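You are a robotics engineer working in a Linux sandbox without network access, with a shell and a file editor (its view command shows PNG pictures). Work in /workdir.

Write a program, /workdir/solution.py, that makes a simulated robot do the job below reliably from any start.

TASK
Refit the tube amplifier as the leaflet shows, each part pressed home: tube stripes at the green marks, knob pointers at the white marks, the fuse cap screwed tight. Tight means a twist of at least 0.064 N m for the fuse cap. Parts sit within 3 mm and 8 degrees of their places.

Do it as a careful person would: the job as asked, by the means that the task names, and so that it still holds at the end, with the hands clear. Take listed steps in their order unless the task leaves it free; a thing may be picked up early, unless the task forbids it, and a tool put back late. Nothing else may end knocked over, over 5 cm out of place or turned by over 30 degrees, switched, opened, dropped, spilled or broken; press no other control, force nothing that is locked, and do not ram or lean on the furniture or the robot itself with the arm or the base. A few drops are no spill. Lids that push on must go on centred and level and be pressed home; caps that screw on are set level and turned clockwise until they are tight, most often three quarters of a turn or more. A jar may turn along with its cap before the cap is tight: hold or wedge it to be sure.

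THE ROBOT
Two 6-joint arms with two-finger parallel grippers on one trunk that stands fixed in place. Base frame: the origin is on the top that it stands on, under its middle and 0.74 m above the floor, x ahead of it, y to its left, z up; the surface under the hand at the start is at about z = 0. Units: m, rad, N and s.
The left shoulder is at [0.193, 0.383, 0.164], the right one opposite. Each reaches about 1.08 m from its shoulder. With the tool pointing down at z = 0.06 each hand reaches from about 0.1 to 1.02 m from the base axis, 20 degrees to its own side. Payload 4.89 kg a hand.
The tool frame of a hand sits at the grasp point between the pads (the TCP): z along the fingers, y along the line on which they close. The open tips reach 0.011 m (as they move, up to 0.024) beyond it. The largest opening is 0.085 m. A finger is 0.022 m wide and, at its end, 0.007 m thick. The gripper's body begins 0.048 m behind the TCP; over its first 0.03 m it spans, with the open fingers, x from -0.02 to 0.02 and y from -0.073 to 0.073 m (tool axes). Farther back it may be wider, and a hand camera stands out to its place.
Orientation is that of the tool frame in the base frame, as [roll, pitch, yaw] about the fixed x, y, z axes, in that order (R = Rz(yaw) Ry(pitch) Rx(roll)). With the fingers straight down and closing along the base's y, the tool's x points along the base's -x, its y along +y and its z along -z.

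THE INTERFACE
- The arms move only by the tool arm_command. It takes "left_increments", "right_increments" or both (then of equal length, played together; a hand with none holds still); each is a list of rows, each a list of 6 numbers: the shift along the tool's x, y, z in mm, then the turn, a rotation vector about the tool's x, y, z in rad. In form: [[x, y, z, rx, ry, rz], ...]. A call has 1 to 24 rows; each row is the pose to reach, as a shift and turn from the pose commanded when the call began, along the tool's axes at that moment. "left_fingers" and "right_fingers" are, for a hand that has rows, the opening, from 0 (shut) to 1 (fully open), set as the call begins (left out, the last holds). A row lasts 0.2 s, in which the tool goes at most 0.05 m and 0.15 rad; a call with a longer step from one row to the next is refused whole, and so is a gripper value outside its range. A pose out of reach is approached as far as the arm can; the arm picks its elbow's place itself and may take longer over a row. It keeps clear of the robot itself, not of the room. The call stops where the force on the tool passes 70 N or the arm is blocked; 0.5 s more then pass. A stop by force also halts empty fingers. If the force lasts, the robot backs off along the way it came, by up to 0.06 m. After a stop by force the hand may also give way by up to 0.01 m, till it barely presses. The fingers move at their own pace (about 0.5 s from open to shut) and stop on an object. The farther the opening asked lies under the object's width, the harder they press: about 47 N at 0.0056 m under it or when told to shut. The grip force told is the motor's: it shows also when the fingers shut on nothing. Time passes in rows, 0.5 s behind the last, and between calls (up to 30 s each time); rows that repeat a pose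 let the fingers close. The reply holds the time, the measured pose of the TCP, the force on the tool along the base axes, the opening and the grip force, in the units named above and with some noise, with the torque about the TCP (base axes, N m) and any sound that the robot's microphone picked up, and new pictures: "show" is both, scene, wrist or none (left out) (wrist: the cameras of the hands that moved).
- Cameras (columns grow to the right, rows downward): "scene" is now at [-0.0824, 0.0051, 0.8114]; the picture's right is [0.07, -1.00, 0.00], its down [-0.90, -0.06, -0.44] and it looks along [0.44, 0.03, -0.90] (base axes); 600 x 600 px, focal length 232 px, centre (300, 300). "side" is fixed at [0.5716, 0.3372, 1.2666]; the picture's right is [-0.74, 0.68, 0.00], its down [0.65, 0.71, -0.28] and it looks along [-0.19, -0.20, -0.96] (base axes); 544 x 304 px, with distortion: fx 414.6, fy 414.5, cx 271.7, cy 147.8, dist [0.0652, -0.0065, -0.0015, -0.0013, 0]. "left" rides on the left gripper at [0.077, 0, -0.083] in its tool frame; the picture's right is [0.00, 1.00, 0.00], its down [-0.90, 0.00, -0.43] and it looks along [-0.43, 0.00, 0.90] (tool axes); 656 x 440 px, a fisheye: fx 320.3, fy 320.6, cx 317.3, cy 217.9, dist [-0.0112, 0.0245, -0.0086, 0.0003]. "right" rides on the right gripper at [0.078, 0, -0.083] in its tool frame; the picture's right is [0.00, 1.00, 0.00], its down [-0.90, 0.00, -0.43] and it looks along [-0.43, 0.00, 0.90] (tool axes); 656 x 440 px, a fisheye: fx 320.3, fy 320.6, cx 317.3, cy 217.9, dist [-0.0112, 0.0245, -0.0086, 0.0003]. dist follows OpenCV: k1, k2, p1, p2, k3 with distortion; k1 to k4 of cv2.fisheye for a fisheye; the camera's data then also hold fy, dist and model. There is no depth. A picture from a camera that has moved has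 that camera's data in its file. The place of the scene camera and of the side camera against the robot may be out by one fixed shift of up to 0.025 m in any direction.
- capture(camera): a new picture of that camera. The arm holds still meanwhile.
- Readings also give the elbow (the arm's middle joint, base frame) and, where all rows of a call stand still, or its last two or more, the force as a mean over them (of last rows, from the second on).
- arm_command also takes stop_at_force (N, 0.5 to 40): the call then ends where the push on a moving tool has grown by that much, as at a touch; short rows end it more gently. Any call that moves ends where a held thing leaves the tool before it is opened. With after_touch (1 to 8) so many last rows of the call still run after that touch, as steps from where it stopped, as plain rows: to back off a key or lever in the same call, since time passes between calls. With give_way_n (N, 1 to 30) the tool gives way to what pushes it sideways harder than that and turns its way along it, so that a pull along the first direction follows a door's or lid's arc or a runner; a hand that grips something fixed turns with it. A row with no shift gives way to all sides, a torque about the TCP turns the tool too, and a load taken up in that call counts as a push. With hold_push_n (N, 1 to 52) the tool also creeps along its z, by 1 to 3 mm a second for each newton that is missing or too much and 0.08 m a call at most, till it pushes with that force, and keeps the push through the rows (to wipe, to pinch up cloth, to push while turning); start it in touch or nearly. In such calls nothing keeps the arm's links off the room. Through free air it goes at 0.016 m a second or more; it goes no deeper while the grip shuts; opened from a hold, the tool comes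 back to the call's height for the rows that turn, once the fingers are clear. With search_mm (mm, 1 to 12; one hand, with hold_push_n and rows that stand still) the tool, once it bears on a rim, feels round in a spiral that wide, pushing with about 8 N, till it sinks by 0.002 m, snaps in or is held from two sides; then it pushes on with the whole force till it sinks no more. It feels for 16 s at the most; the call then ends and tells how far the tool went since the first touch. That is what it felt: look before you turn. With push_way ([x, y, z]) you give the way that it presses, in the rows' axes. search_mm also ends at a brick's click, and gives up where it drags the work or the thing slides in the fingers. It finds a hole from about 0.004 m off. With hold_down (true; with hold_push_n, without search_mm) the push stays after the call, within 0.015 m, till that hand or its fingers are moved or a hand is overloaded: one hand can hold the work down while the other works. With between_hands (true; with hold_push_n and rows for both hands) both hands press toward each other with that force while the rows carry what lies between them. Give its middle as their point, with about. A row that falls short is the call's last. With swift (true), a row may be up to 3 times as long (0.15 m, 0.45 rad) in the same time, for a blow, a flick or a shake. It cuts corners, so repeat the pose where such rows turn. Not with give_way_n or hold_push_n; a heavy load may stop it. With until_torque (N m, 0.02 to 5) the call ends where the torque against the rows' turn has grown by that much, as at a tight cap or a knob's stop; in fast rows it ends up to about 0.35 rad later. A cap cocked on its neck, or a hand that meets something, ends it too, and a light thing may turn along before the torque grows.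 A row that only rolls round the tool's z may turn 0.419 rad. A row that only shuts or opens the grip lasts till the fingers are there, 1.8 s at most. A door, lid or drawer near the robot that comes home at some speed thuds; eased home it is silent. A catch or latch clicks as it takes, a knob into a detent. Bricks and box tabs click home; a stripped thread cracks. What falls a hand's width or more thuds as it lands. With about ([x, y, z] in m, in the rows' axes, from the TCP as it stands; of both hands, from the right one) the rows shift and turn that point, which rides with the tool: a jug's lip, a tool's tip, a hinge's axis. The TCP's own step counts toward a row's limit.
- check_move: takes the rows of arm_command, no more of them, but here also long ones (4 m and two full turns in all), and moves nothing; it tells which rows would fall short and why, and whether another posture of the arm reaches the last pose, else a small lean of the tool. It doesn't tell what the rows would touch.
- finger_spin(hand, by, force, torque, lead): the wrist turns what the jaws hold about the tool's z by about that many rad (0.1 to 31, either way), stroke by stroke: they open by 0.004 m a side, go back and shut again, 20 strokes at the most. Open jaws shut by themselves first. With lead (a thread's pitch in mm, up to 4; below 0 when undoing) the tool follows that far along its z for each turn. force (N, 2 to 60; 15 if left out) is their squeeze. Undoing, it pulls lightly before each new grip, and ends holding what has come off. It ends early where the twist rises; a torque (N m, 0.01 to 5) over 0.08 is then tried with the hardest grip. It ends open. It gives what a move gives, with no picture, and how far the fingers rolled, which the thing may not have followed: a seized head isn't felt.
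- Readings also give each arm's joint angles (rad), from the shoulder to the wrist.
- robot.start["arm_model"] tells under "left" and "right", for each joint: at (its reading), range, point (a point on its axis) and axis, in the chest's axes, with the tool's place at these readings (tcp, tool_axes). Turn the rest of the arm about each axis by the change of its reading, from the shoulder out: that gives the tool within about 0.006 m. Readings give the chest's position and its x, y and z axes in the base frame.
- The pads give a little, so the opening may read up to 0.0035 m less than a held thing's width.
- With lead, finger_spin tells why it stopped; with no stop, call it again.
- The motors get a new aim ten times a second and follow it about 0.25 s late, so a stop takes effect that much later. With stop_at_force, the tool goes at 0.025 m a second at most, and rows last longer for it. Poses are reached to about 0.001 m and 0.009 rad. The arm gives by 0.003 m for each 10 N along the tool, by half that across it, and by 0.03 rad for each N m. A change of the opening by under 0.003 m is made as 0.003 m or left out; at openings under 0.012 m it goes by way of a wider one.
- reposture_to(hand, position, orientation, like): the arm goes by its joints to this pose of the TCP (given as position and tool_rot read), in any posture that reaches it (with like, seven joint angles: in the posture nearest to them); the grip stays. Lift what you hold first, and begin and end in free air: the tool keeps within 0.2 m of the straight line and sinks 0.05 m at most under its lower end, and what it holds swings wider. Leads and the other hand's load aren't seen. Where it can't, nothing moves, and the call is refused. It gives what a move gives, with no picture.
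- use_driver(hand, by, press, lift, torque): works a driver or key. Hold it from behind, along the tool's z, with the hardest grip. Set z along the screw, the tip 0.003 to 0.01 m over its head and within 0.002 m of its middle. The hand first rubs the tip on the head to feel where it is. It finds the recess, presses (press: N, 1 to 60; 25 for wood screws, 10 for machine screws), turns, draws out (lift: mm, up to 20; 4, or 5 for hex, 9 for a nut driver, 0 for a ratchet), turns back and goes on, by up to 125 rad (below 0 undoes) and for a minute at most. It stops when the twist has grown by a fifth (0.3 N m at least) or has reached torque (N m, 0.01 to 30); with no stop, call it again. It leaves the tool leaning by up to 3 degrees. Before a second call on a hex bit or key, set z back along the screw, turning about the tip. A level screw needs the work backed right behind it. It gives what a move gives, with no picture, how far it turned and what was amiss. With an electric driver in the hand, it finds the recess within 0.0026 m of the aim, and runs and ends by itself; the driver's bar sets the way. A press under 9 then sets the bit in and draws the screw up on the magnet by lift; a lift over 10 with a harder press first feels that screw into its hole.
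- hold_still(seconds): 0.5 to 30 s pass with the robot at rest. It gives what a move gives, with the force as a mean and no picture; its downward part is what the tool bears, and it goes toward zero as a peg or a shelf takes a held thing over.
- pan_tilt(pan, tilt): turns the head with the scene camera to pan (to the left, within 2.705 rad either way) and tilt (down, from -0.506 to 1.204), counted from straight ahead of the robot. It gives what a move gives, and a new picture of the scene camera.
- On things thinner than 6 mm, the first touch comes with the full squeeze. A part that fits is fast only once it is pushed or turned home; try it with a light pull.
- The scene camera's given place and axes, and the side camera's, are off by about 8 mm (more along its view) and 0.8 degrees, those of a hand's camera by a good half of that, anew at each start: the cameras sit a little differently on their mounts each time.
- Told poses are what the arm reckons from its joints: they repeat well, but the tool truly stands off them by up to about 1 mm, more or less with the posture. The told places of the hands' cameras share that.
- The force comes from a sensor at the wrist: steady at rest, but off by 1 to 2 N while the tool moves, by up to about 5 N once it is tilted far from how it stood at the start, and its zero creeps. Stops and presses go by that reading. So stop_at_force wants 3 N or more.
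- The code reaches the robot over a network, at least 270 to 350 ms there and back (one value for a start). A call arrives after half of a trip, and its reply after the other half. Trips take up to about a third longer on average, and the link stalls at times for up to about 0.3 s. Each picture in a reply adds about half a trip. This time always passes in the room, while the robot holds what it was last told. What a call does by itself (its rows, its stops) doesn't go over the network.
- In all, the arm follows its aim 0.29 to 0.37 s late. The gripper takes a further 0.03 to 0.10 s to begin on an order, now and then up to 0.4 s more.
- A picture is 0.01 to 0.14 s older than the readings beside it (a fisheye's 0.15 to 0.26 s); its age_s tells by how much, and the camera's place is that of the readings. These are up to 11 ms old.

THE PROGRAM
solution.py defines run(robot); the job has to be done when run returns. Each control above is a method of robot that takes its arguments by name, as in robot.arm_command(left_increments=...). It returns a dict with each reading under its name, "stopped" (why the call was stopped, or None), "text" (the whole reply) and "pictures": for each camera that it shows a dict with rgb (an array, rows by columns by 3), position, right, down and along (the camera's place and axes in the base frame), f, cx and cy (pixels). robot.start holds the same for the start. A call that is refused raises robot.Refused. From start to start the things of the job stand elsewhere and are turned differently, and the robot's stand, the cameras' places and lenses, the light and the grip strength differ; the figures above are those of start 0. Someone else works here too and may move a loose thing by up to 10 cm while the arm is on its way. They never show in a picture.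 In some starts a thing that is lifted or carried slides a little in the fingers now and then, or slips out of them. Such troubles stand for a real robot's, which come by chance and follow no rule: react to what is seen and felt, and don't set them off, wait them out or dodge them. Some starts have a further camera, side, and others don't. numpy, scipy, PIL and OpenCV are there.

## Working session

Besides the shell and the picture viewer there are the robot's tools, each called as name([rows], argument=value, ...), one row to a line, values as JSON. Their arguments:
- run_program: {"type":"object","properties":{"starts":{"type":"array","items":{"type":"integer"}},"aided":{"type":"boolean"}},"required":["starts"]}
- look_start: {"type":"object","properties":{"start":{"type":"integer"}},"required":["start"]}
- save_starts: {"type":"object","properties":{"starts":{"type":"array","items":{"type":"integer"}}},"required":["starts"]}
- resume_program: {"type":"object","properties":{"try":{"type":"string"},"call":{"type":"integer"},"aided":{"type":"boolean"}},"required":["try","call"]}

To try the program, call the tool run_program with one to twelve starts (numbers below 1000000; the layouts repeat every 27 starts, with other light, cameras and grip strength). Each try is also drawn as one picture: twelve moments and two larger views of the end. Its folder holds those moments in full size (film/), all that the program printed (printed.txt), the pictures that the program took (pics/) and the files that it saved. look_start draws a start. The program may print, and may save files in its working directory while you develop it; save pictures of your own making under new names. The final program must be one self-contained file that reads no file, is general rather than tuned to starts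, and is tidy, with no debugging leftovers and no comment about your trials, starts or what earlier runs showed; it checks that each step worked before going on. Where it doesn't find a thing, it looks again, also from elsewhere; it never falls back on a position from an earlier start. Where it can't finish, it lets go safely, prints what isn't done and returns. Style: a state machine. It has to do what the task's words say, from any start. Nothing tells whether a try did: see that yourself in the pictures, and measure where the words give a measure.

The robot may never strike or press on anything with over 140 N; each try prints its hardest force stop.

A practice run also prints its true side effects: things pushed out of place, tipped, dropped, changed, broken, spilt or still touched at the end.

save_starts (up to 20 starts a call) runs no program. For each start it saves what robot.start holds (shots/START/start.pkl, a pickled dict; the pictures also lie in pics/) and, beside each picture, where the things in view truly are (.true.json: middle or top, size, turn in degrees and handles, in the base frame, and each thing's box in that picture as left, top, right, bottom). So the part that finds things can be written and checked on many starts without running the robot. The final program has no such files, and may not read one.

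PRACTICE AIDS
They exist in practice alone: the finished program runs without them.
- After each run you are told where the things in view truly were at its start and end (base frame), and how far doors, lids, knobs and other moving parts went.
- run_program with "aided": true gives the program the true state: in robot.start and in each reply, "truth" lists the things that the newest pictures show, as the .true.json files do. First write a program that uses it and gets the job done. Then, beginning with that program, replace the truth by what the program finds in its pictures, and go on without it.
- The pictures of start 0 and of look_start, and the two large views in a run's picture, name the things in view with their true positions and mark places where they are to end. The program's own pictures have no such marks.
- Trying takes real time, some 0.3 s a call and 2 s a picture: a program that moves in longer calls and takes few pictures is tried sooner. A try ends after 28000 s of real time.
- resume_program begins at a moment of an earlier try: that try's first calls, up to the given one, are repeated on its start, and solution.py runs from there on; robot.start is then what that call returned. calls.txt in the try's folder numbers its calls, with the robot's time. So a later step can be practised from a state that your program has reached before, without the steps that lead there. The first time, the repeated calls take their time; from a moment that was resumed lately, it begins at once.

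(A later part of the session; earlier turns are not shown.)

```bash
cd /workdir; cat src/d_camera.py src/e_amp.py
```

```text
# ---------------------------------------------------------------- hand cameras

CAMERA_PLACE = np.array([0.0775, 0.0, -0.083])
CAMERA_AXES = Rotation.from_euler("xyz", [-0.4445, 0.0, np.pi / 2]).as_matrix()

# A tint is the logarithm of red over green, blue over green and green, each less that of the bare table.
# Every colour has its usual tint and the spread around it.
COLOURS = {
    "table": ((0.0, 0.0, -0.1), (0.04, 0.04, 0.55)),
    "wood": ((0.05, -0.2, 0.45), (0.07, 0.07, 0.45)),
    "glass": ((-0.14, 0.11, 0.0), (0.06, 0.06, 0.4)),
    "dome": ((-0.17, 0.12, -0.2), (0.08, 0.09, 0.6)),
    "metal": ((-0.19, 0.15, 0.45), (0.08, 0.08, 0.55)),
    "black": ((-0.09, 0.11, -0.65), (0.08, 0.09, 0.27)),
    "brown": ((0.27, -0.13, -0.25), (0.12, 0.12, 0.4)),
    "red": ((0.75, 0.0, -0.4), (0.25, 0.2, 0.6)),
    "blue": ((-0.42, 0.65, -0.1), (0.17, 0.17, 0.6)),
    "deck": ((-0.23, 0.18, 0.1), (0.06, 0.06, 0.35)),
    "cream": ((-0.15, -0.01, 0.6), (0.06, 0.08, 0.4)),
    "paper": ((-0.2, 0.1, 0.85), (0.07, 0.09, 0.25)),
}


@dataclass
class Camera:
    """What is known of a hand's camera: its shift and turn from the nominal seat, and how it sees the table."""
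    mount: np.ndarray = field(default_factory=lambda: np.zeros(6))
    table_tint: np.ndarray = field(default_factory=lambda: np.zeros(3, np.float32))


class View:
    """One picture of a hand's fisheye camera, with the state of the robot that took it."""

    def __init__(self, camera, picture, tcp, width, robot_solids):
        self.camera, self.width, self.robot_solids = camera, width, robot_solids
        self.rgb = np.asarray(picture["rgb"])
        self.focal = np.array([picture["f"], picture["fy"]])
        self.centre = np.array([picture["cx"], picture["cy"]])
        self.distortion = np.r_[np.asarray(picture["dist"])[::-1], 1.0]
        u, _, vt = np.linalg.svd(np.array([picture["right"], picture["down"], picture["along"]]).T)
        self.tcp, self.tool = np.asarray(tcp, float), u @ vt @ CAMERA_AXES.T
        self.likenesses = {}
        self.set_mount(camera.mount)

    def set_mount(self, mount):
        self.place = self.tcp + self.tool @ (CAMERA_PLACE + mount[:3])
        self.axes = self.tool @ Rotation.from_rotvec(mount[3:]).as_matrix() @ CAMERA_AXES

    def pixel(self, points):
        local = (points - self.place) @ self.axes
        radius = np.hypot(local[..., 0], local[..., 1]) + 1e-12
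        angle = np.arctan2(radius, local[..., 2])
        bent = angle * np.polyval(self.distortion, np.minimum(angle, 1.3) ** 2)
        return local[..., :2] * (bent / radius)[..., None] * self.focal + self.centre

    def ray(self, pixels):
        offset = (np.asarray(pixels, float) - self.centre) / self.focal
        bent = angle = np.linalg.norm(offset, axis=-1) + 1e-12
        for _ in range(5):
            angle = bent / np.polyval(self.distortion, angle ** 2)
        local = np.concatenate([offset * (np.sin(angle) / bent)[..., None], np.cos(angle)[..., None]], -1)
        return local @ self.axes.T

    def on_level(self, pixels, z):
        rays = self.ray(pixels)
        return self.place + rays * ((z - self.place[2]) / np.minimum(rays[..., 2], -1e-6))[..., None]

    @staticmethod
    def read(image, pixels):
        """The values of an image at these pixels; zero outside it."""
        flat = pixels.astype(np.float32).reshape(-1, 2)
        values = cv2.remap(image, np.resize(flat, (len(flat) // 1024 + 1, 1024, 2)), None, cv2.INTER_LINEAR)
        return values.reshape(-1, *image.shape[2:])[:len(flat)].reshape(pixels.shape[:-1] + image.shape[2:])

    def sample(self, image, points):
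        return self.read(image, self.pixel(points))

    def shows(self, points):
        return self.sample(self.open_pixels, points) > 0.99

    def without(self, mask, bodies):
        """A mask, cleared where these convex bodies appear; each is given by points on it."""
        mask = mask.copy()
        for points in bodies:
            ahead = points[unit(points - self.place) @ self.axes[:, 2] > 0.2]
            if len(ahead) > 2:
                cv2.fillConvexPoly(mask, cv2.convexHull(np.round(self.pixel(ahead)).astype(np.int32)), 0.0)
        return mask

    @cached_property
    def open_pixels(self):
        """One where the picture shows the room, zero where it shows the robot or the lens's rim."""
        lens = np.zeros(self.rgb.shape[:2], np.float32)
        cv2.circle(lens, tuple(self.centre.astype(int).tolist()), int(1.02 * self.focal[0]), 1.0, -1)
        fingers = [self.tcp + block_points(*block, 12) @ self.tool.T for block in hand_blocks(self.width)[:11]]
        return cv2.erode(self.without(lens, fingers + [solid.skin() for solid in self.robot_solids]), np.ones((3, 3)))

    @cached_property
    def grey(self):
        return self.rgb.mean(2, dtype=np.float32)

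    @property
    def raw_tint(self):
        red, green, blue = np.moveaxis(np.log(cv2.GaussianBlur(self.rgb.astype(np.float32), (0, 0), 0.6) + 4), 2, 0)
        return np.dstack([red - green, blue - green, green])

    @cached_property
    def tint(self):
        return self.raw_tint - self.camera.table_tint

    def nearness(self, colour):
        usual, spread = np.array(COLOURS[colour], np.float32)
        return np.exp(-0.5 * (((self.tint - usual) / spread) ** 2).sum(-1))

    @cached_property
    def ground(self):
        """For each pixel, how near it is to the colour of the table or of the rack."""
        return self.nearness("table") + self.nearness("wood")

    def likeness(self, colour):
        """For each pixel, from 0 to 1, how much more it looks like this colour than like the ground."""
        if colour not in self.likenesses:
            near = self.nearness(colour)
            self.likenesses[colour] = near / (self.ground + 0.08 + (0 if colour in ("table", "wood") else near))
        return self.likenesses[colour]


TABLE = Frame(np.zeros(3), 0.0).box((-130, -700, -50), (740, 700, 0))


def table_points(z, step):
    return grid(at_height(TABLE.middle, z), X, Y, TABLE.half[0], TABLE.half[1], step)


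def table_tint(views):
    """The commonest brownish tint on the table top."""
    points = table_points(0.0, 0.01)
    tints = np.vstack([view.sample(view.raw_tint, points[view.shows(points)]) for view in views])
    tints = tints[(tints[:, 0] > 0.04) & (tints[:, 1] < -0.02)]
    usual = np.median(tints, 0)
    for _ in range(3):
        usual = np.median(tints[np.abs(tints - usual)[:, :2].max(1) < 0.05], 0)
    return usual


# ---------------------------------------------------------------- the amplifier

DECK_Z, SOCKET_Z, CLAMP_Z, SHAFT_Z, HOLDER_Z = 0.057, 0.071, 0.067, 0.073, 0.077
SEATS = {
    "brown tube": [(68, 0)],
    "capacitor": [(74, 58), (74, -58)],
    "black tube": [(0, 116), (0, 48), (0, -48), (0, -116)],
    "red tube": [(-50, 82), (-50, 0), (-50, -82)],
    "shield can": [(-50, 82), (-50, 0), (-50, -82)],
    "fuse": [(-50, -145)],
    "fuse cap": [(-50, -145)],
    "knob": [(-98, 124), (-98, 41), (-98, -41), (-98, -124)],
}
# The height of a part's foot where it meets its seat, and where it is home.
MOUTH_Z = {**dict.fromkeys(SEATS, SOCKET_Z), "capacitor": CLAMP_Z, "fuse": HOLDER_Z, "fuse cap": HOLDER_Z, "knob": SHAFT_Z}
HOME_Z = {**dict.fromkeys(SEATS, DECK_Z), "capacitor": 0.056, "fuse cap": 0.066, "knob": 0.0595}
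TUBES = ("brown tube", "black tube", "red tube")
SOCKETS = np.array([(x * MM, y * MM, SOCKET_Z) for kind in TUBES for x, y in SEATS[kind]])
LANDMARKS = np.vstack([SOCKETS, [(-77.4 * MM, y * MM, DECK_Z) for _, y in SEATS["knob"]]])
DECK_CORNERS = [(-117, -166, 57), (108, -166, 57), (108, 166, 57), (-117, 166, 57)]
PATTERN_STEP = 0.4 * MM


def find_amplifier(view):
    """A first guess of the amplifier's frame, from the pattern of its eight white sockets."""
    step = 2 * MM
    points = grid(at_height(view.tcp, SOCKET_Z), X, Y, 0.3, 0.36, step)
    seen, light = view.shows(points).astype(np.float32), np.log(view.sample(view.grey, points) + 8)
    mean = lambda width: cv2.GaussianBlur(light * seen, (0, 0), width) / (cv2.GaussianBlur(seen, (0, 0), width) + 1e-6)
    discs = np.clip(mean(4) - mean(11), -0.3, 0.3) * seen
    best = (-np.inf, None)
    for angle in np.radians(np.arange(-60, 61, 1.5)):
        shifts = Frame(np.zeros(3), angle)(SOCKETS)[:, :2] / step
        total = sum(cv2.warpAffine(discs, np.array([[1, 0, -u], [0, 1, -v]]), discs.shape[::-1]) for u, v in shifts)
        row, column = np.unravel_index(total.argmax(), total.shape)
        if total[row, column] > best[0]:
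            best = (total[row, column], Frame(at_height(points[row, column], 0.0), angle))
    return best[1]


@lru_cache(maxsize=None)
def landmark_pattern(is_socket):
    """A socket's ring of eight pin holes or a knob's white mark, with the mask of what counts in it."""
    patch = grid(np.zeros(3), X, Y, 12 * MM, 12 * MM, PATTERN_STEP) / MM
    if is_socket:
        holes = 8.75 * level(np.radians(22.5 + 45 * np.arange(8)))
        pattern = -sum(np.exp(-((patch - hole) ** 2).sum(-1) / (2 * 1.15 ** 2)) for hole in holes)
        mask = np.abs(np.linalg.norm(patch, axis=-1) - 9) < 2.5
    else:
        pattern = ndimage.gaussian_filter((np.abs(patch) < (3.5, 1.4, 1)).all(-1) * 1.0, 1.2)
        mask = (np.abs(patch) < (5.5, 5, 1)).all(-1)
    return pattern.astype(np.float32), mask.astype(np.float32)


def find_landmark(view, amplifier, number, reach):
    """The pixel of a landmark that lies within reach of where it is expected, or None."""
    guess, across, along = amplifier(LANDMARKS[number]), level(amplifier.angle), level(amplifier.angle + np.pi / 2)
    if not view.shows(guess + 10 * MM * np.array([X, Y, -X, -Y])).all():
        return None
    pattern, mask = landmark_pattern(number < len(SOCKETS))
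    image = view.sample(view.grey, grid(guess, across, along, 12 * MM + reach, 12 * MM + reach, PATTERN_STEP))
    match = cv2.matchTemplate(image, pattern, cv2.TM_CCOEFF_NORMED, mask=mask)
    index, score = peak(np.nan_to_num(match, nan=0.0, posinf=0.0, neginf=0.0))
    offset = (index - (np.array(match.shape) - 1) / 2) * PATTERN_STEP
    if score < (0.75 if number < len(SOCKETS) else 0.85) or np.abs(offset).max() > reach - PATTERN_STEP:
        return None
    return view.pixel(guess + offset[1] * across + offset[0] * along)


def locate(views, amplifier, reach, near):
    """The amplifier's frame by the landmarks in these views, those near a point counting most, and how many agree."""
    sightings = [(k, view.on_level(pixel, LANDMARKS[k, 2])) for view in views for k in range(len(LANDMARKS))
                 for pixel in [find_landmark(view, amplifier, k, reach)] if pixel is not None]
    if not sightings:
        return amplifier, 0
    marks, seen = LANDMARKS[[k for k, _ in sightings]], np.array([place for _, place in sightings])
    weights = 1 / np.hypot(1, np.linalg.norm((seen - near)[:, :2], axis=1, keepdims=True) / 0.05)
    frame = lambda values: Frame(amplifier.origin + values * (1, 1, 0), amplifier.angle + values[2])
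    misses = lambda values: (frame(values)(marks) - seen)[:, :2] / MM
    values = least_squares(lambda values: np.r_[(misses(values) * weights).ravel(), 0.1 * values[2] / reach],
                           np.zeros(3), loss="soft_l1", f_scale=0.3, x_scale=MM).x
    return frame(values), int((np.linalg.norm(misses(values), axis=1) < 1.5).sum())


def calibrate(views, amplifier):
    """Fit a camera's mount and the amplifier's frame to the sockets in its views.

    Returns the mount, the frame, the number of sightings and their scatter in pixels."""
    def unpack(values):
        for view in views:
            view.set_mount(values[:6])
        return Frame(values[6:9].copy(), values[9])

    def errors(values):
        sockets = unpack(values)(SOCKETS)
        misses = [views[n].pixel(sockets[k]) - pixels for n, (k, pixels) in sightings.items()]
        prior = np.r_[values[:3] / 0.02, values[3:6] / 0.03, values[8] / 0.002]
        return np.r_[np.concatenate(misses).ravel(), prior]

    values = np.r_[np.zeros(6), amplifier.origin, amplifier.angle]
    for reach in (22 * MM, 6 * MM, 2.4 * MM):
        frame, sightings = unpack(values), {}
        for n, view in enumerate(views):
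            found = [(k, find_landmark(view, frame, k, reach)) for k in range(len(SOCKETS))]
            found = [(k, pixel) for k, pixel in found if pixel is not None]
            if found:
                sightings[n] = ([k for k, _ in found], np.array([pixel for _, pixel in found]))
        count = sum(len(k) for k, _ in sightings.values())
        if count < 6:
            return np.zeros(6), amplifier, count, np.inf
        fit = least_squares(errors, values, loss="soft_l1", f_scale=0.4, x_scale=MM)
        values = fit.x
    return values[:6], unpack(values), count, float(np.sqrt(np.mean(fit.fun[:-7] ** 2)))
```

```bash
cd /workdir; cat src/f_fit.py
```

```text
# ---------------------------------------------------------------- fitting a part's shape to pictures

HOLE_CONTRAST = 0.3


def spun(vectors, angles):
    """Vectors of the xz plane, turned about z."""
    return vectors[..., :1] * level(angles) + vectors[..., 2:] * Z


def unhidden(shape, points, viewer):
    """Which points of a shape's skin the shape itself doesn't hide; all in the shape's own axes."""
    towards = points[:, None] + unit(viewer - points)[:, None] * np.arange(4, 60, 4)[:, None] * MM
    return (np.hypot(towards[..., 0], towards[..., 1]) > shape.radius_at(towards[..., 2]) - 1.5 * MM).all(1)


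def edges(shape, viewer):
    """The edges of a shape as seen from a point of its xz plane: places, the ways out across them, the colours inside."""
    corners, slopes, normals = shape.corners, shape.slopes, shape.normals
    found = []
    for k, colour in enumerate(shape.colours):
        count = int((shape.heights[k + 1] - shape.heights[k]) / (3 * MM))
        if colour and count:
            stations = np.linspace(corners[k], corners[k + 1], 2 * count + 1)[1::2]
            cosine = (stations[:, 0] - normals[k, 2] / normals[k, 0] * (viewer[2] - stations[:, 2])) / (viewer[0] + 1e-9)
            stations, angles = stations[np.abs(cosine) < 1], np.arccos(cosine[np.abs(cosine) < 1])
            for side in (angles, -angles):
                found += [(p, n, colour) for p, n in zip(spun(stations, side), spun(normals[k], side))]
        if k and shape.radii[k] > 0:
            before = shape.colours[k - 1]
            angles = np.linspace(0, 2 * np.pi, max(12, int(shape.radii[k] * 2 / MM)), endpoint=False)
            rim = spun(corners[k], angles)
            rays = unit(viewer - rim)
            lower, upper = ((spun(normals[j], angles) * rays).sum(-1) > 0.03 for j in (k - 1, k))
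            across = unit(np.cross(level(angles + np.pi / 2), rays))
            for inside, shown, outward in ((before, lower & ~(upper & (before == colour)), slopes[k - 1]), (colour, upper & ~lower, -slopes[k])):
                ways = across * np.sign((across * spun(outward, angles)).sum(-1, keepdims=True))
                found += [(p, n, inside) for p, n in zip(rim[shown], ways[shown]) if inside]
    points, ways, colours = (np.array(column) for column in zip(*found))
    seen = unhidden(shape, points, viewer)
    return points[seen], ways[seen], colours[seen]


def spots(shape, viewer):
    """Places on the faces of a shape that have its telling colour and are turned to the viewer."""
    angles = np.linspace(0, 2 * np.pi, 12, endpoint=False)
    found = [np.zeros((0, 3))]
    for k in np.flatnonzero(np.array(shape.colours) == shape.telling):
        for share in (0.45, 0.75):
            ring = spun(shape.corners[k] + share * (shape.corners[k + 1] - shape.corners[k]), angles)
            found.append(ring[(spun(shape.normals[k], angles) * unit(viewer - ring)).sum(-1) > 0.25])
    points = np.vstack(found)
    return points[unhidden(shape, points, viewer)]


class Evidence:
    """How well one view bears out poses of a part that lie near its present one."""

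    def __init__(self, view, part, in_sight):
        axes = frame_about(part.axis, view.place - part.middle)
        viewer = (view.place - part.middle) @ axes
        visible = lambda local: view.shows(part.middle + local @ axes.T) & in_sight(part.middle + local @ axes.T, view.place)
        points, ways, colours = edges(part.shape, viewer)
        seen, faces = visible(points), spots(part.shape, viewer)
        self.view, self.points, self.colours = view, points[seen] @ axes.T, colours[seen]
        self.telling, self.spots = part.shape.telling, faces[visible(faces)] @ axes.T
        places = part.middle + self.points
        self.ways = unit(view.pixel(places + 0.1 * MM * ways[seen] @ axes.T) - view.pixel(places))
        self.pixel_size = np.linalg.norm(part.middle - view.place) / view.focal[0]
        self.share = seen.mean()
        self.weight = self.share * (MM / self.pixel_size) ** 2

    def edge_scores(self, middles, turns, blur):
        """Each edge counts for its contrast, and for having the right colour inside and not outside."""
        view = self.view
        pixels = view.pixel(middles[:, None] + self.points @ turns)
        total = 0.0
        for reach in (max(1.0, 0.4 * blur / self.pixel_size), max(2.0, blur / self.pixel_size)):
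            inside, outside = pixels - reach * self.ways, pixels + reach * self.ways
            contrast = np.linalg.norm((view.read(view.tint, inside) - view.read(view.tint, outside)) / (0.12, 0.12, 0.4), axis=-1)
            total = total + (contrast / (1 + contrast)).sum(1)
            for colour in set(self.colours):
                image, chosen = view.likeness(colour), self.colours == colour
                total = total + (view.read(image, inside[:, chosen]) - 0.8 * view.read(image, outside[:, chosen])).sum(1)
        return total / (4 * len(self.points))

    def spot_likeness(self, middles, turns):
        return self.view.sample(self.view.likeness(self.telling), middles[:, None] + self.spots @ turns)


def always(points, eye):
    return np.ones(len(points), bool)


def narrow_down(score, offsets, spread, rounds, count=120):
    """Sample offsets around these, keep the best and sample again more narrowly.  Returns them, the spread and the score."""
    random = np.random.default_rng(rounds)
    for _ in range(rounds):
        trials = offsets + random.normal(size=(count, len(offsets))) @ spread.T
        scores = score(trials)
        best = np.argsort(-scores)[:count // 8]
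        offsets = trials[best].mean(0)
        spread = np.linalg.cholesky(np.cov(trials[best].T) + 0.12 * spread @ spread.T)
    return offsets, spread, float(scores[best].mean())


def fit(part, views, poses, spread, doubt, in_sight=always, stages=(2, 3, 4)):
    """The pose of a part that agrees best with the views.

    poses gives middles and axes for rows of offsets from the present pose, spread is how widely to sample these
    at first, and doubt the offsets that cost a hundredth of the score."""
    def score(trials):
        middles, axes = poses(trials)
        turns = Rotation.from_rotvec(np.cross(axes, part.axis)).as_matrix()
        blur = min(np.linalg.norm(middles.std(0)), 0.7 * part.shape.radius)
        edge_score = np.average([e.edge_scores(middles, turns, blur) for e in evidence], 0, [e.weight for e in evidence])
        likeness = np.hstack([e.spot_likeness(middles, turns) for e in evidence])
        spot_score = 0.15 * (likeness - 0.5).sum(1) / (likeness.shape[1] + 1)
        return edge_score + spot_score - 0.01 * ((trials / doubt) ** 2).sum(1)

    offsets, spread = np.zeros(len(spread)), np.diag(np.array(spread, float))
    views = [view for view in views if view.shows(np.array([part.at(0.0), part.middle, part.at(part.shape.length)])).any()]
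    views = sorted(views, key=lambda view: np.linalg.norm(view.place - part.middle))[:6]
    for rounds in stages:
        evidence = [Evidence(view, part, in_sight) for view in views]
        evidence = sorted((e for e in evidence if e.share > 0.2), key=lambda e: -e.weight)[:4]
        if not evidence:
            return replace(part, score=0.0)
        offsets, spread, best = narrow_down(score, offsets, spread, rounds)
        middle, axis = poses(offsets[None])
        part, views = replace(part, middle=middle[0], axis=axis[0], score=best), [e.view for e in evidence]
    return part


def fit_resting(part, views, floor, reach, in_sight=always, lean=0.01):
    """Fit a part that lies or leans on a level floor."""
    start, rise = part.middle, np.arcsin(part.axis[2])

    def poses(offsets):
        rises = (rise + offsets[:, 3])[:, None]
        axes = level(heading(part.axis) + offsets[:, 2]) * np.cos(rises) + Z * np.sin(rises)
        return np.c_[start[:2] + offsets[:, :2], floor + part.shape.support(rises[:, 0])], axes

    return fit(part, views, poses, (reach, reach, 25 * reach, lean), (0.03, 0.03, 1.0, 3 * lean), in_sight)


def fit_upright(part, views, reach, in_sight=always):
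    """Fit the place of a part whose height and axis are known."""
    def poses(offsets):
        return part.middle + np.c_[offsets, np.zeros(len(offsets))], np.tile(part.axis, (len(offsets), 1))

    return fit(part, views, poses, (reach, reach), (3 * reach, 3 * reach), in_sight)


def fit_held(part, tool, views, reach):
    """Fit a part between the pads of a tool with these axes.  They leave it free to shift and turn along them."""
    def poses(offsets):
        return part.middle + offsets[:, :3] @ tool.T, Rotation.from_rotvec(offsets[:, 3:] @ tool.T[:2]).apply(part.axis)

    swing = reach / max(part.shape.length, 0.05)
    spread = np.array([reach, 0.5 * MM, reach, 0.01, 1.5 * swing])
    return fit(part, views, poses, spread, 2 * spread, stages=(3, 4, 5))


def fit_plate(views, colour, corners, frame, reach, swing):
    """The frame in which a flat four-cornered face of this colour stands, and how well its edges show."""
    corners, share = np.array(corners) * MM, np.linspace(0.05, 0.95, 10)[:, None]
    sides = np.roll(corners, -1, 0) - corners
    edge = np.vstack([corner + share * side for corner, side in zip(corners, sides)])
    inward = np.repeat(unit(np.roll(sides, -1, 0)), len(share), 0)

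    def score(trials):
        blur = np.clip(1.5 * trials[:, :2].std(0).max(), 2 * MM, 0.08)
        turns = Rotation.from_rotvec((frame.angle + trials[:, 2:]) * Z).as_matrix().transpose(0, 2, 1)
        total, seen = 0.0, 0.0
        for depth in (blur, 0.4 * blur):
            inside, outside = (frame.origin + (trials * (1, 1, 0))[:, None] + (edge + d * inward) @ turns for d in (depth, -depth))
            for view in views:
                a, b, image = view.pixel(inside), view.pixel(outside), view.likeness(colour)
                both = view.read(view.open_pixels, a) * view.read(view.open_pixels, b)
                total, seen = total + (both * (view.read(image, a) - view.read(image, b))).sum(1), seen + both.sum(1)
        return total / (seen.max() + 1)

    views = sorted(views, key=lambda view: -view.shows(frame(edge)).sum())[:8]
    offsets, _, best = narrow_down(score, np.zeros(3), np.diag([reach, reach, swing]), 11, 200)
    return Frame(frame.origin + offsets * (1, 1, 0), frame.angle + offsets[2]), best


def find_mark(part, view, in_sight=always):
    """The way that a tube's white stripe or a knob's dark pointer faces, and how clearly the view shows it."""
    shape, axes = part.shape, frame_about(part.axis, view.place - part.middle)
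    angles = np.radians(np.arange(-200, 201))
    if part.kind == "knob":
        line, sign = np.linspace([4.5 * MM, 0, shape.length / 2], [9.5 * MM, 0, shape.length / 2], 8), -1
    else:
        base = shape.colours.index("glass")
        line, sign = np.linspace(shape.corners[base - 1] + 2.5 * MM * Z, shape.corners[base] - 2.5 * MM * Z, 8), 1
    points = part.middle + spun(line[:, None], angles) @ axes.T
    seen = view.shows(points) & in_sight(points.reshape(-1, 3), view.place).reshape(8, -1)
    if part.kind != "knob":
        seen &= (level(angles) @ axes.T * unit(view.place - points)).sum(-1) > 0.12
    light = np.ma.masked_array(sign * view.sample(view.tint, points)[..., 1:].sum(-1), ~seen | (seen.sum(0) < 3))
    profile = np.ma.median(light, 0).filled(np.nan)
    mean = np.convolve(profile, np.ones(9) / 9, "same")
    rise = np.nan_to_num(mean[20:-20] - np.maximum(mean[4:-36], mean[36:-4]))
    best = 20 + rise.argmax()
    window = slice(best - 16, best + 17)
    excess = np.nan_to_num(profile[window] - mean[best] + 0.7 * rise.max()).clip(1e-9)
    return axes @ level(np.average(angles[window], weights=excess)), float(rise.max())


def top_evidence(part, view, in_sight=always):
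    """Above zero where the end of a can or capacitor that the view shows confirms its axis, below where it reverses it.

    The top of a can has a small hole and its foot is wide open; only the foot of a capacitor is blue."""
    side = np.sign((view.place - part.middle) @ part.axis)
    end = part.middle + side * part.shape.length / 2 * part.axis
    circle = level(np.linspace(0, 2 * np.pi, 24, endpoint=False)) @ frame_about(part.axis).T
    slant = side * unit(view.place - end) @ part.axis
    if slant < 0.3 or not (view.shows(end + 9 * MM * circle) & in_sight(end + 9 * MM * circle, view.place)).all():
        return 0.0
    if part.kind == "capacitor":
        return side * slant * (1 - 2 * view.sample(view.likeness("blue"), end + 5 * MM * circle).mean())
    middles = end + np.array(list(product(np.arange(-2, 2.1, 0.5), repeat=2))) @ frame_about(part.axis, view.place - end).T[:2] * MM
    rings = view.sample(view.tint, middles[:, None, None] + np.array([3.5, 6.5, 10.5, 13.5])[:, None, None] * MM * circle)
    inner, rim, outer = np.median(np.linalg.norm(np.diff(rings, axis=1) / (0.1, 0.1, 0.3), axis=-1), -1).T
    return side * slant * np.tanh(2 * ((rim - (inner + outer) / 2).max() - HOLE_CONTRAST))
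```

```bash
cd /workdir; cat src/g_find.py src/h_bench.py
```

```text
# ---------------------------------------------------------------- finding things on the table

RACK_Z, RACK_HALF, RACK_PITCH = 0.02, 100, 0.066
LEAFLET_HALF, LEAFLET_DEPTH, LEAFLET_HEIGHT = 211, 150, 275
MAP_STEP = 2 * MM


def summits(values, least, apart, count):
    """The indices of the highest summits of a map, so many pixels apart."""
    values, found = values.astype(np.float32), []
    while len(found) < count and values.max() > least:
        found.append(np.unravel_index(values.argmax(), values.shape))
        cv2.circle(values, (int(found[-1][1]), int(found[-1][0])), int(apart), 0.0, -1)
    return found


class TableMap:
    """What the views show on a level plane over the table, where these solids don't hide it."""

    def __init__(self, views, z, solids=()):
        self.points = table_points(z, MAP_STEP)
        self.sights = []
        for view in views:
            near = np.linalg.norm((self.points - view.place)[..., :2], axis=-1) < 1.2 * (view.place[2] - z)
            pixels = view.pixel(self.points[near])
            seen = view.read(view.without(view.open_pixels, [solid.skin() for solid in solids]), pixels) > 0.99
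            near[near] = seen
            weight = (view.place[2] - z) ** 4 / ((self.points[near] - view.place) ** 2).sum(-1) ** 3
            self.sights.append((view, near, pixels[seen], weight))
        self.colours = {}

    @cached_property
    def covered(self):
        """One where no view sees the ground, zero where some view does or none looks."""
        least = np.full(self.points.shape[:2], 2, np.float32)
        for view, where, pixels, _ in self.sights:
            least[where] = np.minimum(least[where], view.read(cv2.blur(0.15 / (0.15 + view.ground), (3, 3)), pixels))
        return np.where(least > 1.5, 0, least)

    def colour(self, name):
        if name not in self.colours:
            total, weights = np.zeros((2,) + self.points.shape[:2], np.float32)
            for view, where, pixels, weight in self.sights:
                total[where] += weight * view.read(view.likeness(name), pixels)
                weights[where] += weight
            self.colours[name] = total / (weights + 1e-6)
        return self.colours[name]

    def response(self, shape, axis, floor):
        """How well each place would suit a part with this axis: covered under it, bare around it, and of its colours."""
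        z = self.points[0, 0, 2] - floor - shape.support(np.arcsin(axis[2]))
        patch = grid(z * Z, X, Y, *[shape.length / 2 * np.hypot(axis[0], axis[1]) + shape.radius + 10 * MM] * 2, MAP_STEP)
        height = patch @ axis
        inside = np.linalg.norm(patch - height[..., None] * axis, axis=-1) < shape.radius_at(height)
        apart = ndimage.distance_transform_edt(~inside)
        stretch = np.searchsorted(shape.heights, height) - 1
        zones = {name: inside & np.isin(stretch, [k for k, c in enumerate(shape.colours) if c == name])
                 for name in set(shape.colours) - {None, "dome"}}
        zones = {name: zone for name, zone in zones.items() if zone.any()}
        solid, ring = sum(zones.values()), (apart > 1) & (apart < 4.5)
        total = cv2.filter2D(self.covered, -1, solid / solid.sum() - ring / ring.sum())
        return total + sum(cv2.filter2D(self.colour(name), -1, zone / zone.sum()) for name, zone in zones.items()) / len(zones)

    def guesses(self, kind, axes, floor, allowed, count):
        """The likeliest poses of a part of this kind, the best first."""
        shape = SHAPES[kind]
        responses = np.array([self.response(shape, axis, floor) for axis in axes])
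        indices = summits(responses.max(0) * allowed, 0.4, 1.6 * shape.radius / MAP_STEP, count)
        return [Part(kind, at_height(self.points[index], floor + shape.support(np.arcsin(axis[2]))), axis)
                for index in indices for axis in [axes[responses[:, index[0], index[1]].argmax()]]]


def cap_guesses(views, allowed, count):
    """The likeliest places of a standing fuse cap: a red dot in a black ring."""
    shape = SHAPES["fuse cap"]
    table = TableMap(views, shape.length)
    radius = np.linalg.norm(grid(np.zeros(3), X, Y, 16 * MM, 16 * MM, MAP_STEP), axis=-1) / MM
    dot, ring, around = (zone / zone.sum() for zone in (radius < 4.5, (radius > 6) & (radius < 10), radius > 10))
    response = cv2.filter2D(table.colour("red"), -1, dot - 2 * around) + 0.5 * cv2.filter2D(table.colour("black"), -1, ring)
    return [Part("fuse cap", at_height(table.points[index], shape.length / 2), Z) for index in summits(response * allowed, 0.3, 10, count)]


def lying_axes(kind, rise):
    angles = np.radians(np.arange(0, 360 if kind in TUBES or rise else 180, 12.0))
    return level(angles) * np.cos(rise) + Z * np.sin(rise)


def find_table(views):
    """Masks of the map: the whole table top, and where it is bare."""
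    bare = cv2.blur(np.minimum(TableMap(views, 0.0).colour("table"), 1), (5, 5)) > 0.45
    patches = ndimage.label(cv2.morphologyEx(bare.astype(np.uint8), cv2.MORPH_OPEN, np.ones((15, 15))))[0]
    sizes = np.bincount(patches.ravel())
    large = (patches > 0) & (sizes[patches] > 0.03 * sizes[1:].max())
    corners = cv2.boxPoints(cv2.minAreaRect(cv2.findNonZero(large.astype(np.uint8))))
    top = cv2.fillConvexPoly(np.zeros(bare.shape, np.uint8), corners.astype(np.int32), 1)
    return cv2.erode(top, np.ones((21, 21))) > 0, bare


def read_map(mask, point):
    column, row = np.round((point - TABLE.middle + TABLE.half)[:2] / MAP_STEP).astype(int)
    return 0 <= row < mask.shape[0] and 0 <= column < mask.shape[1] and mask[row, column]


def find_rack(views):
    table = TableMap(views, RACK_Z)
    wood = cv2.blur(np.minimum(table.colour("wood"), 1), (int(2 * RACK_HALF * MM / MAP_STEP),) * 2, borderType=cv2.BORDER_CONSTANT)
    guess = Frame(at_height(table.points[np.unravel_index(wood.argmax(), wood.shape)], 0.0), 0.0)
    corners = [(x * RACK_HALF, y * RACK_HALF, RACK_Z / MM) for x, y in ((-1, -1), (1, -1), (1, 1), (-1, 1))]
    return fit_plate(views, "wood", corners, guess, 0.015, 0.35)


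def find_leaflet(views, amplifier):
    corners = [(0, -LEAFLET_HALF, 0), (0, LEAFLET_HALF, 0), (LEAFLET_DEPTH, LEAFLET_HALF, LEAFLET_HEIGHT),
               (LEAFLET_DEPTH, -LEAFLET_HALF, LEAFLET_HEIGHT)]
    guesses = [Frame(amplifier([behind, 0, 0]), amplifier.angle) for behind in (0.14, 0.24)]
    return max((fit_plate(views, "paper", corners, guess, 0.05, 0.1) for guess in guesses), key=lambda found: found[1])


# ---------------------------------------------------------------- the bench

LYING = TUBES + ("capacitor", "shield can")
LEAST_SCORE = {"brown tube": 0.35, "black tube": 0.39, "red tube": 0.37, "capacitor": 0.45, "shield can": 0.37,
               "fuse": 0.1, "fuse cap": 0.38, "knob": 0.37}
LEAST_SCORE_IN_RACK = {"brown tube": 0.29, "black tube": 0.19, "red tube": 0.28}
RACK_FLOOR = {"fuse": 0.004, **dict.fromkeys(TUBES, 0.006)}


def standing(kind, place, floor):
    return Part(kind, at_height(place, floor + SHAPES[kind].length / 2), Z)


class Bench:
    """Where the fixtures stand, and which parts lie loose or are fitted."""

    def __init__(self, amplifier):
        self.amplifier, self.rack, self.leaflet = amplifier, None, None
        self.top = self.bare = None
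        self.loose, self.fitted, self.mistakes = [], [], []

    def large_solids(self):
        amplifier, leaflet = self.amplifier, self.leaflet
        lean = np.arctan2(LEAFLET_DEPTH, LEAFLET_HEIGHT)
        board = Box(leaflet(np.array([LEAFLET_DEPTH / 2 + 4, 0, LEAFLET_HEIGHT / 2]) * MM), turn(Z, leaflet.angle) @ turn(Y, lean),
                    np.array([5, LEAFLET_HALF, np.hypot(LEAFLET_DEPTH, LEAFLET_HEIGHT) / 2 + 4]) * MM)
        back = leaflet.box((LEAFLET_DEPTH / 2, -LEAFLET_HALF, 0), (LEAFLET_DEPTH + 10, LEAFLET_HALF, LEAFLET_HEIGHT / 2))
        transformers = [amplifier.box((48, side * 97, 57), (102, side * 163, 117)) for side in (-1, 1)]
        return [amplifier.box((-117, -166, 0), (108, 166, 57)), board, back] + transformers

    def rack_solid(self):
        return self.rack.box((-RACK_HALF, -RACK_HALF, 0), (RACK_HALF, RACK_HALF, RACK_Z / MM))

    def fittings(self):
        """The sockets, clamps, shafts and the fuse holder."""
        sizes = {"brown tube": (17, SOCKET_Z), "black tube": (17, SOCKET_Z), "red tube": (17, SOCKET_Z),
                 "capacitor": (18, CLAMP_Z), "fuse": (8.5, HOLDER_Z), "knob": (5, SHAFT_Z)}
        return [Cylinder(self.amplifier([x * MM, y * MM, DECK_Z]), self.amplifier([x * MM, y * MM, top]), radius * MM)
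                for kind, (radius, top) in sizes.items() for x, y in SEATS[kind]]

    def fitted_parts(self):
        return [standing(kind, self.amplifier([x * MM, y * MM, 0]), HOME_Z[kind]) for kind, (x, y) in self.fitted]

    def solids(self, leave_out=None):
        parts = [solid for part in self.loose + self.fitted_parts() if part is not leave_out for solid in part.solids()]
        return self.large_solids() + [self.rack_solid()] + self.fittings() + POST + parts

    def in_sight(self, points, eye):
        """Which points no fixture hides from the eye."""
        sight_lines = points[:, None] + unit(eye - points)[:, None] * np.geomspace(2 * MM, 0.16, 16)[:, None]
        return np.all([solid.distance(sight_lines).min(1) > 0 for solid in self.large_solids() + [self.rack_solid()]], 0)

    def in_rack(self, part):
        return part.axis[2] > 0.95 and np.abs(self.rack.local(part.middle)[:2]).max() < RACK_HALF * MM and part.kind in RACK_FLOOR

    def missing(self, kind):
        return len(SEATS[kind]) - sum(part.kind == kind for part in self.loose + self.fitted_parts())

    def merit(self, part):
        """By how much a fit is better than it has to be."""
        return part.score - (LEAST_SCORE_IN_RACK if part.kind in TUBES and self.in_rack(part) else LEAST_SCORE)[part.kind]

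    def is_possible(self, part):
        """Whether a part is over the table, in nothing else, and not where a closer look has refuted it."""
        core = np.array([part.at(share * part.shape.length) for share in (0.3, 0.5, 0.7)])
        return (read_map(self.top, part.middle) and all(solid.distance(core).min() > 0.4 * part.shape.radius for solid in self.solids())
                and not any(wrong.kind == part.kind and gap(wrong.middle, part.middle) < 0.01 for wrong in self.mistakes))

    def accept(self, candidates):
        """Add the best of these fits, as far as parts of their kinds are missing."""
        for part in sorted(candidates, key=self.merit, reverse=True):
            if self.merit(part) > 0 and self.missing(part.kind) and self.is_possible(part):
                self.loose.append(part)

    def find_in_rack(self, views):
        """Add the tubes and the fuse that stand in the rack's holes."""
        holes = [self.rack([x * RACK_PITCH, y * RACK_PITCH, 0]) for x, y in product((-1, 0, 1), repeat=2)]
        self.accept([fit_upright(standing(kind, hole, RACK_FLOOR[kind]), views, MM, self.in_sight)
                     for hole in holes for kind in TUBES if self.missing(kind)])
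        holes = [hole for hole in holes if all(gap(hole, part.middle) > 0.02 for part in self.loose)]
        if self.missing("fuse") and holes:
            table = TableMap(views, RACK_Z)
            wood = [table.colour("wood")[np.linalg.norm((table.points - hole)[..., :2], axis=-1) < 9 * MM].mean() for hole in holes]
            self.loose.append(standing("fuse", holes[np.argmax(wood)], RACK_FLOOR["fuse"]))

    def unclaimed(self, table):
        """The places of a map that lie over the table top and in nothing known."""
        return self.top & np.all([solid.distance(table.points) > 4 * MM for solid in self.solids()], 0)

    def find_flat(self, views, table, spare):
        """Add parts that stand or lie flat on the table, from so many more guesses than there are parts missing."""
        allowed, fits = self.unclaimed(table), []
        for kind in filter(self.missing, SEATS):
            count = self.missing(kind) + spare
            if kind in LYING:
                guesses = table.guesses(kind, lying_axes(kind, SHAPES[kind].resting_rise), 0.0, allowed, count)
                fits += [fit_resting(guess, views, 0.0, 4 * MM, self.in_sight) for guess in guesses]
            elif kind != "fuse":
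                guesses = table.guesses(kind, [Z], 0.0, allowed, count) if kind == "knob" else cap_guesses(views, allowed, count)
                fits += [fit_upright(guess, views, 3 * MM, self.in_sight) for guess in guesses]
        self.accept(fits)

    def find_leaning(self, views):
        table = TableMap(views, 0.028, self.large_solids())
        allowed = self.unclaimed(table)
        self.accept([fit_resting(guess, views, 0.0, 5 * MM, self.in_sight, lean=0.2)
                     for kind in filter(self.missing, LYING) for rise in (-0.7, -0.3, 0.3, 0.7)
                     for guess in table.guesses(kind, lying_axes(kind, rise), 0.0, allowed, 2)])

    def survey(self, views):
        """Find the rack, the leaflet and all loose parts anew."""
        self.rack, self.leaflet = find_rack(views)[0], find_leaflet(views, self.amplifier)[0]
        self.top, self.bare = find_table(views)
        self.loose = []
        self.find_in_rack(views)
        table = TableMap(views, 0.015, self.large_solids())
        for spare in (2, 6):
            self.find_flat(views, table, spare)
        if any(map(self.missing, LYING)):
            self.find_leaning(views)
```

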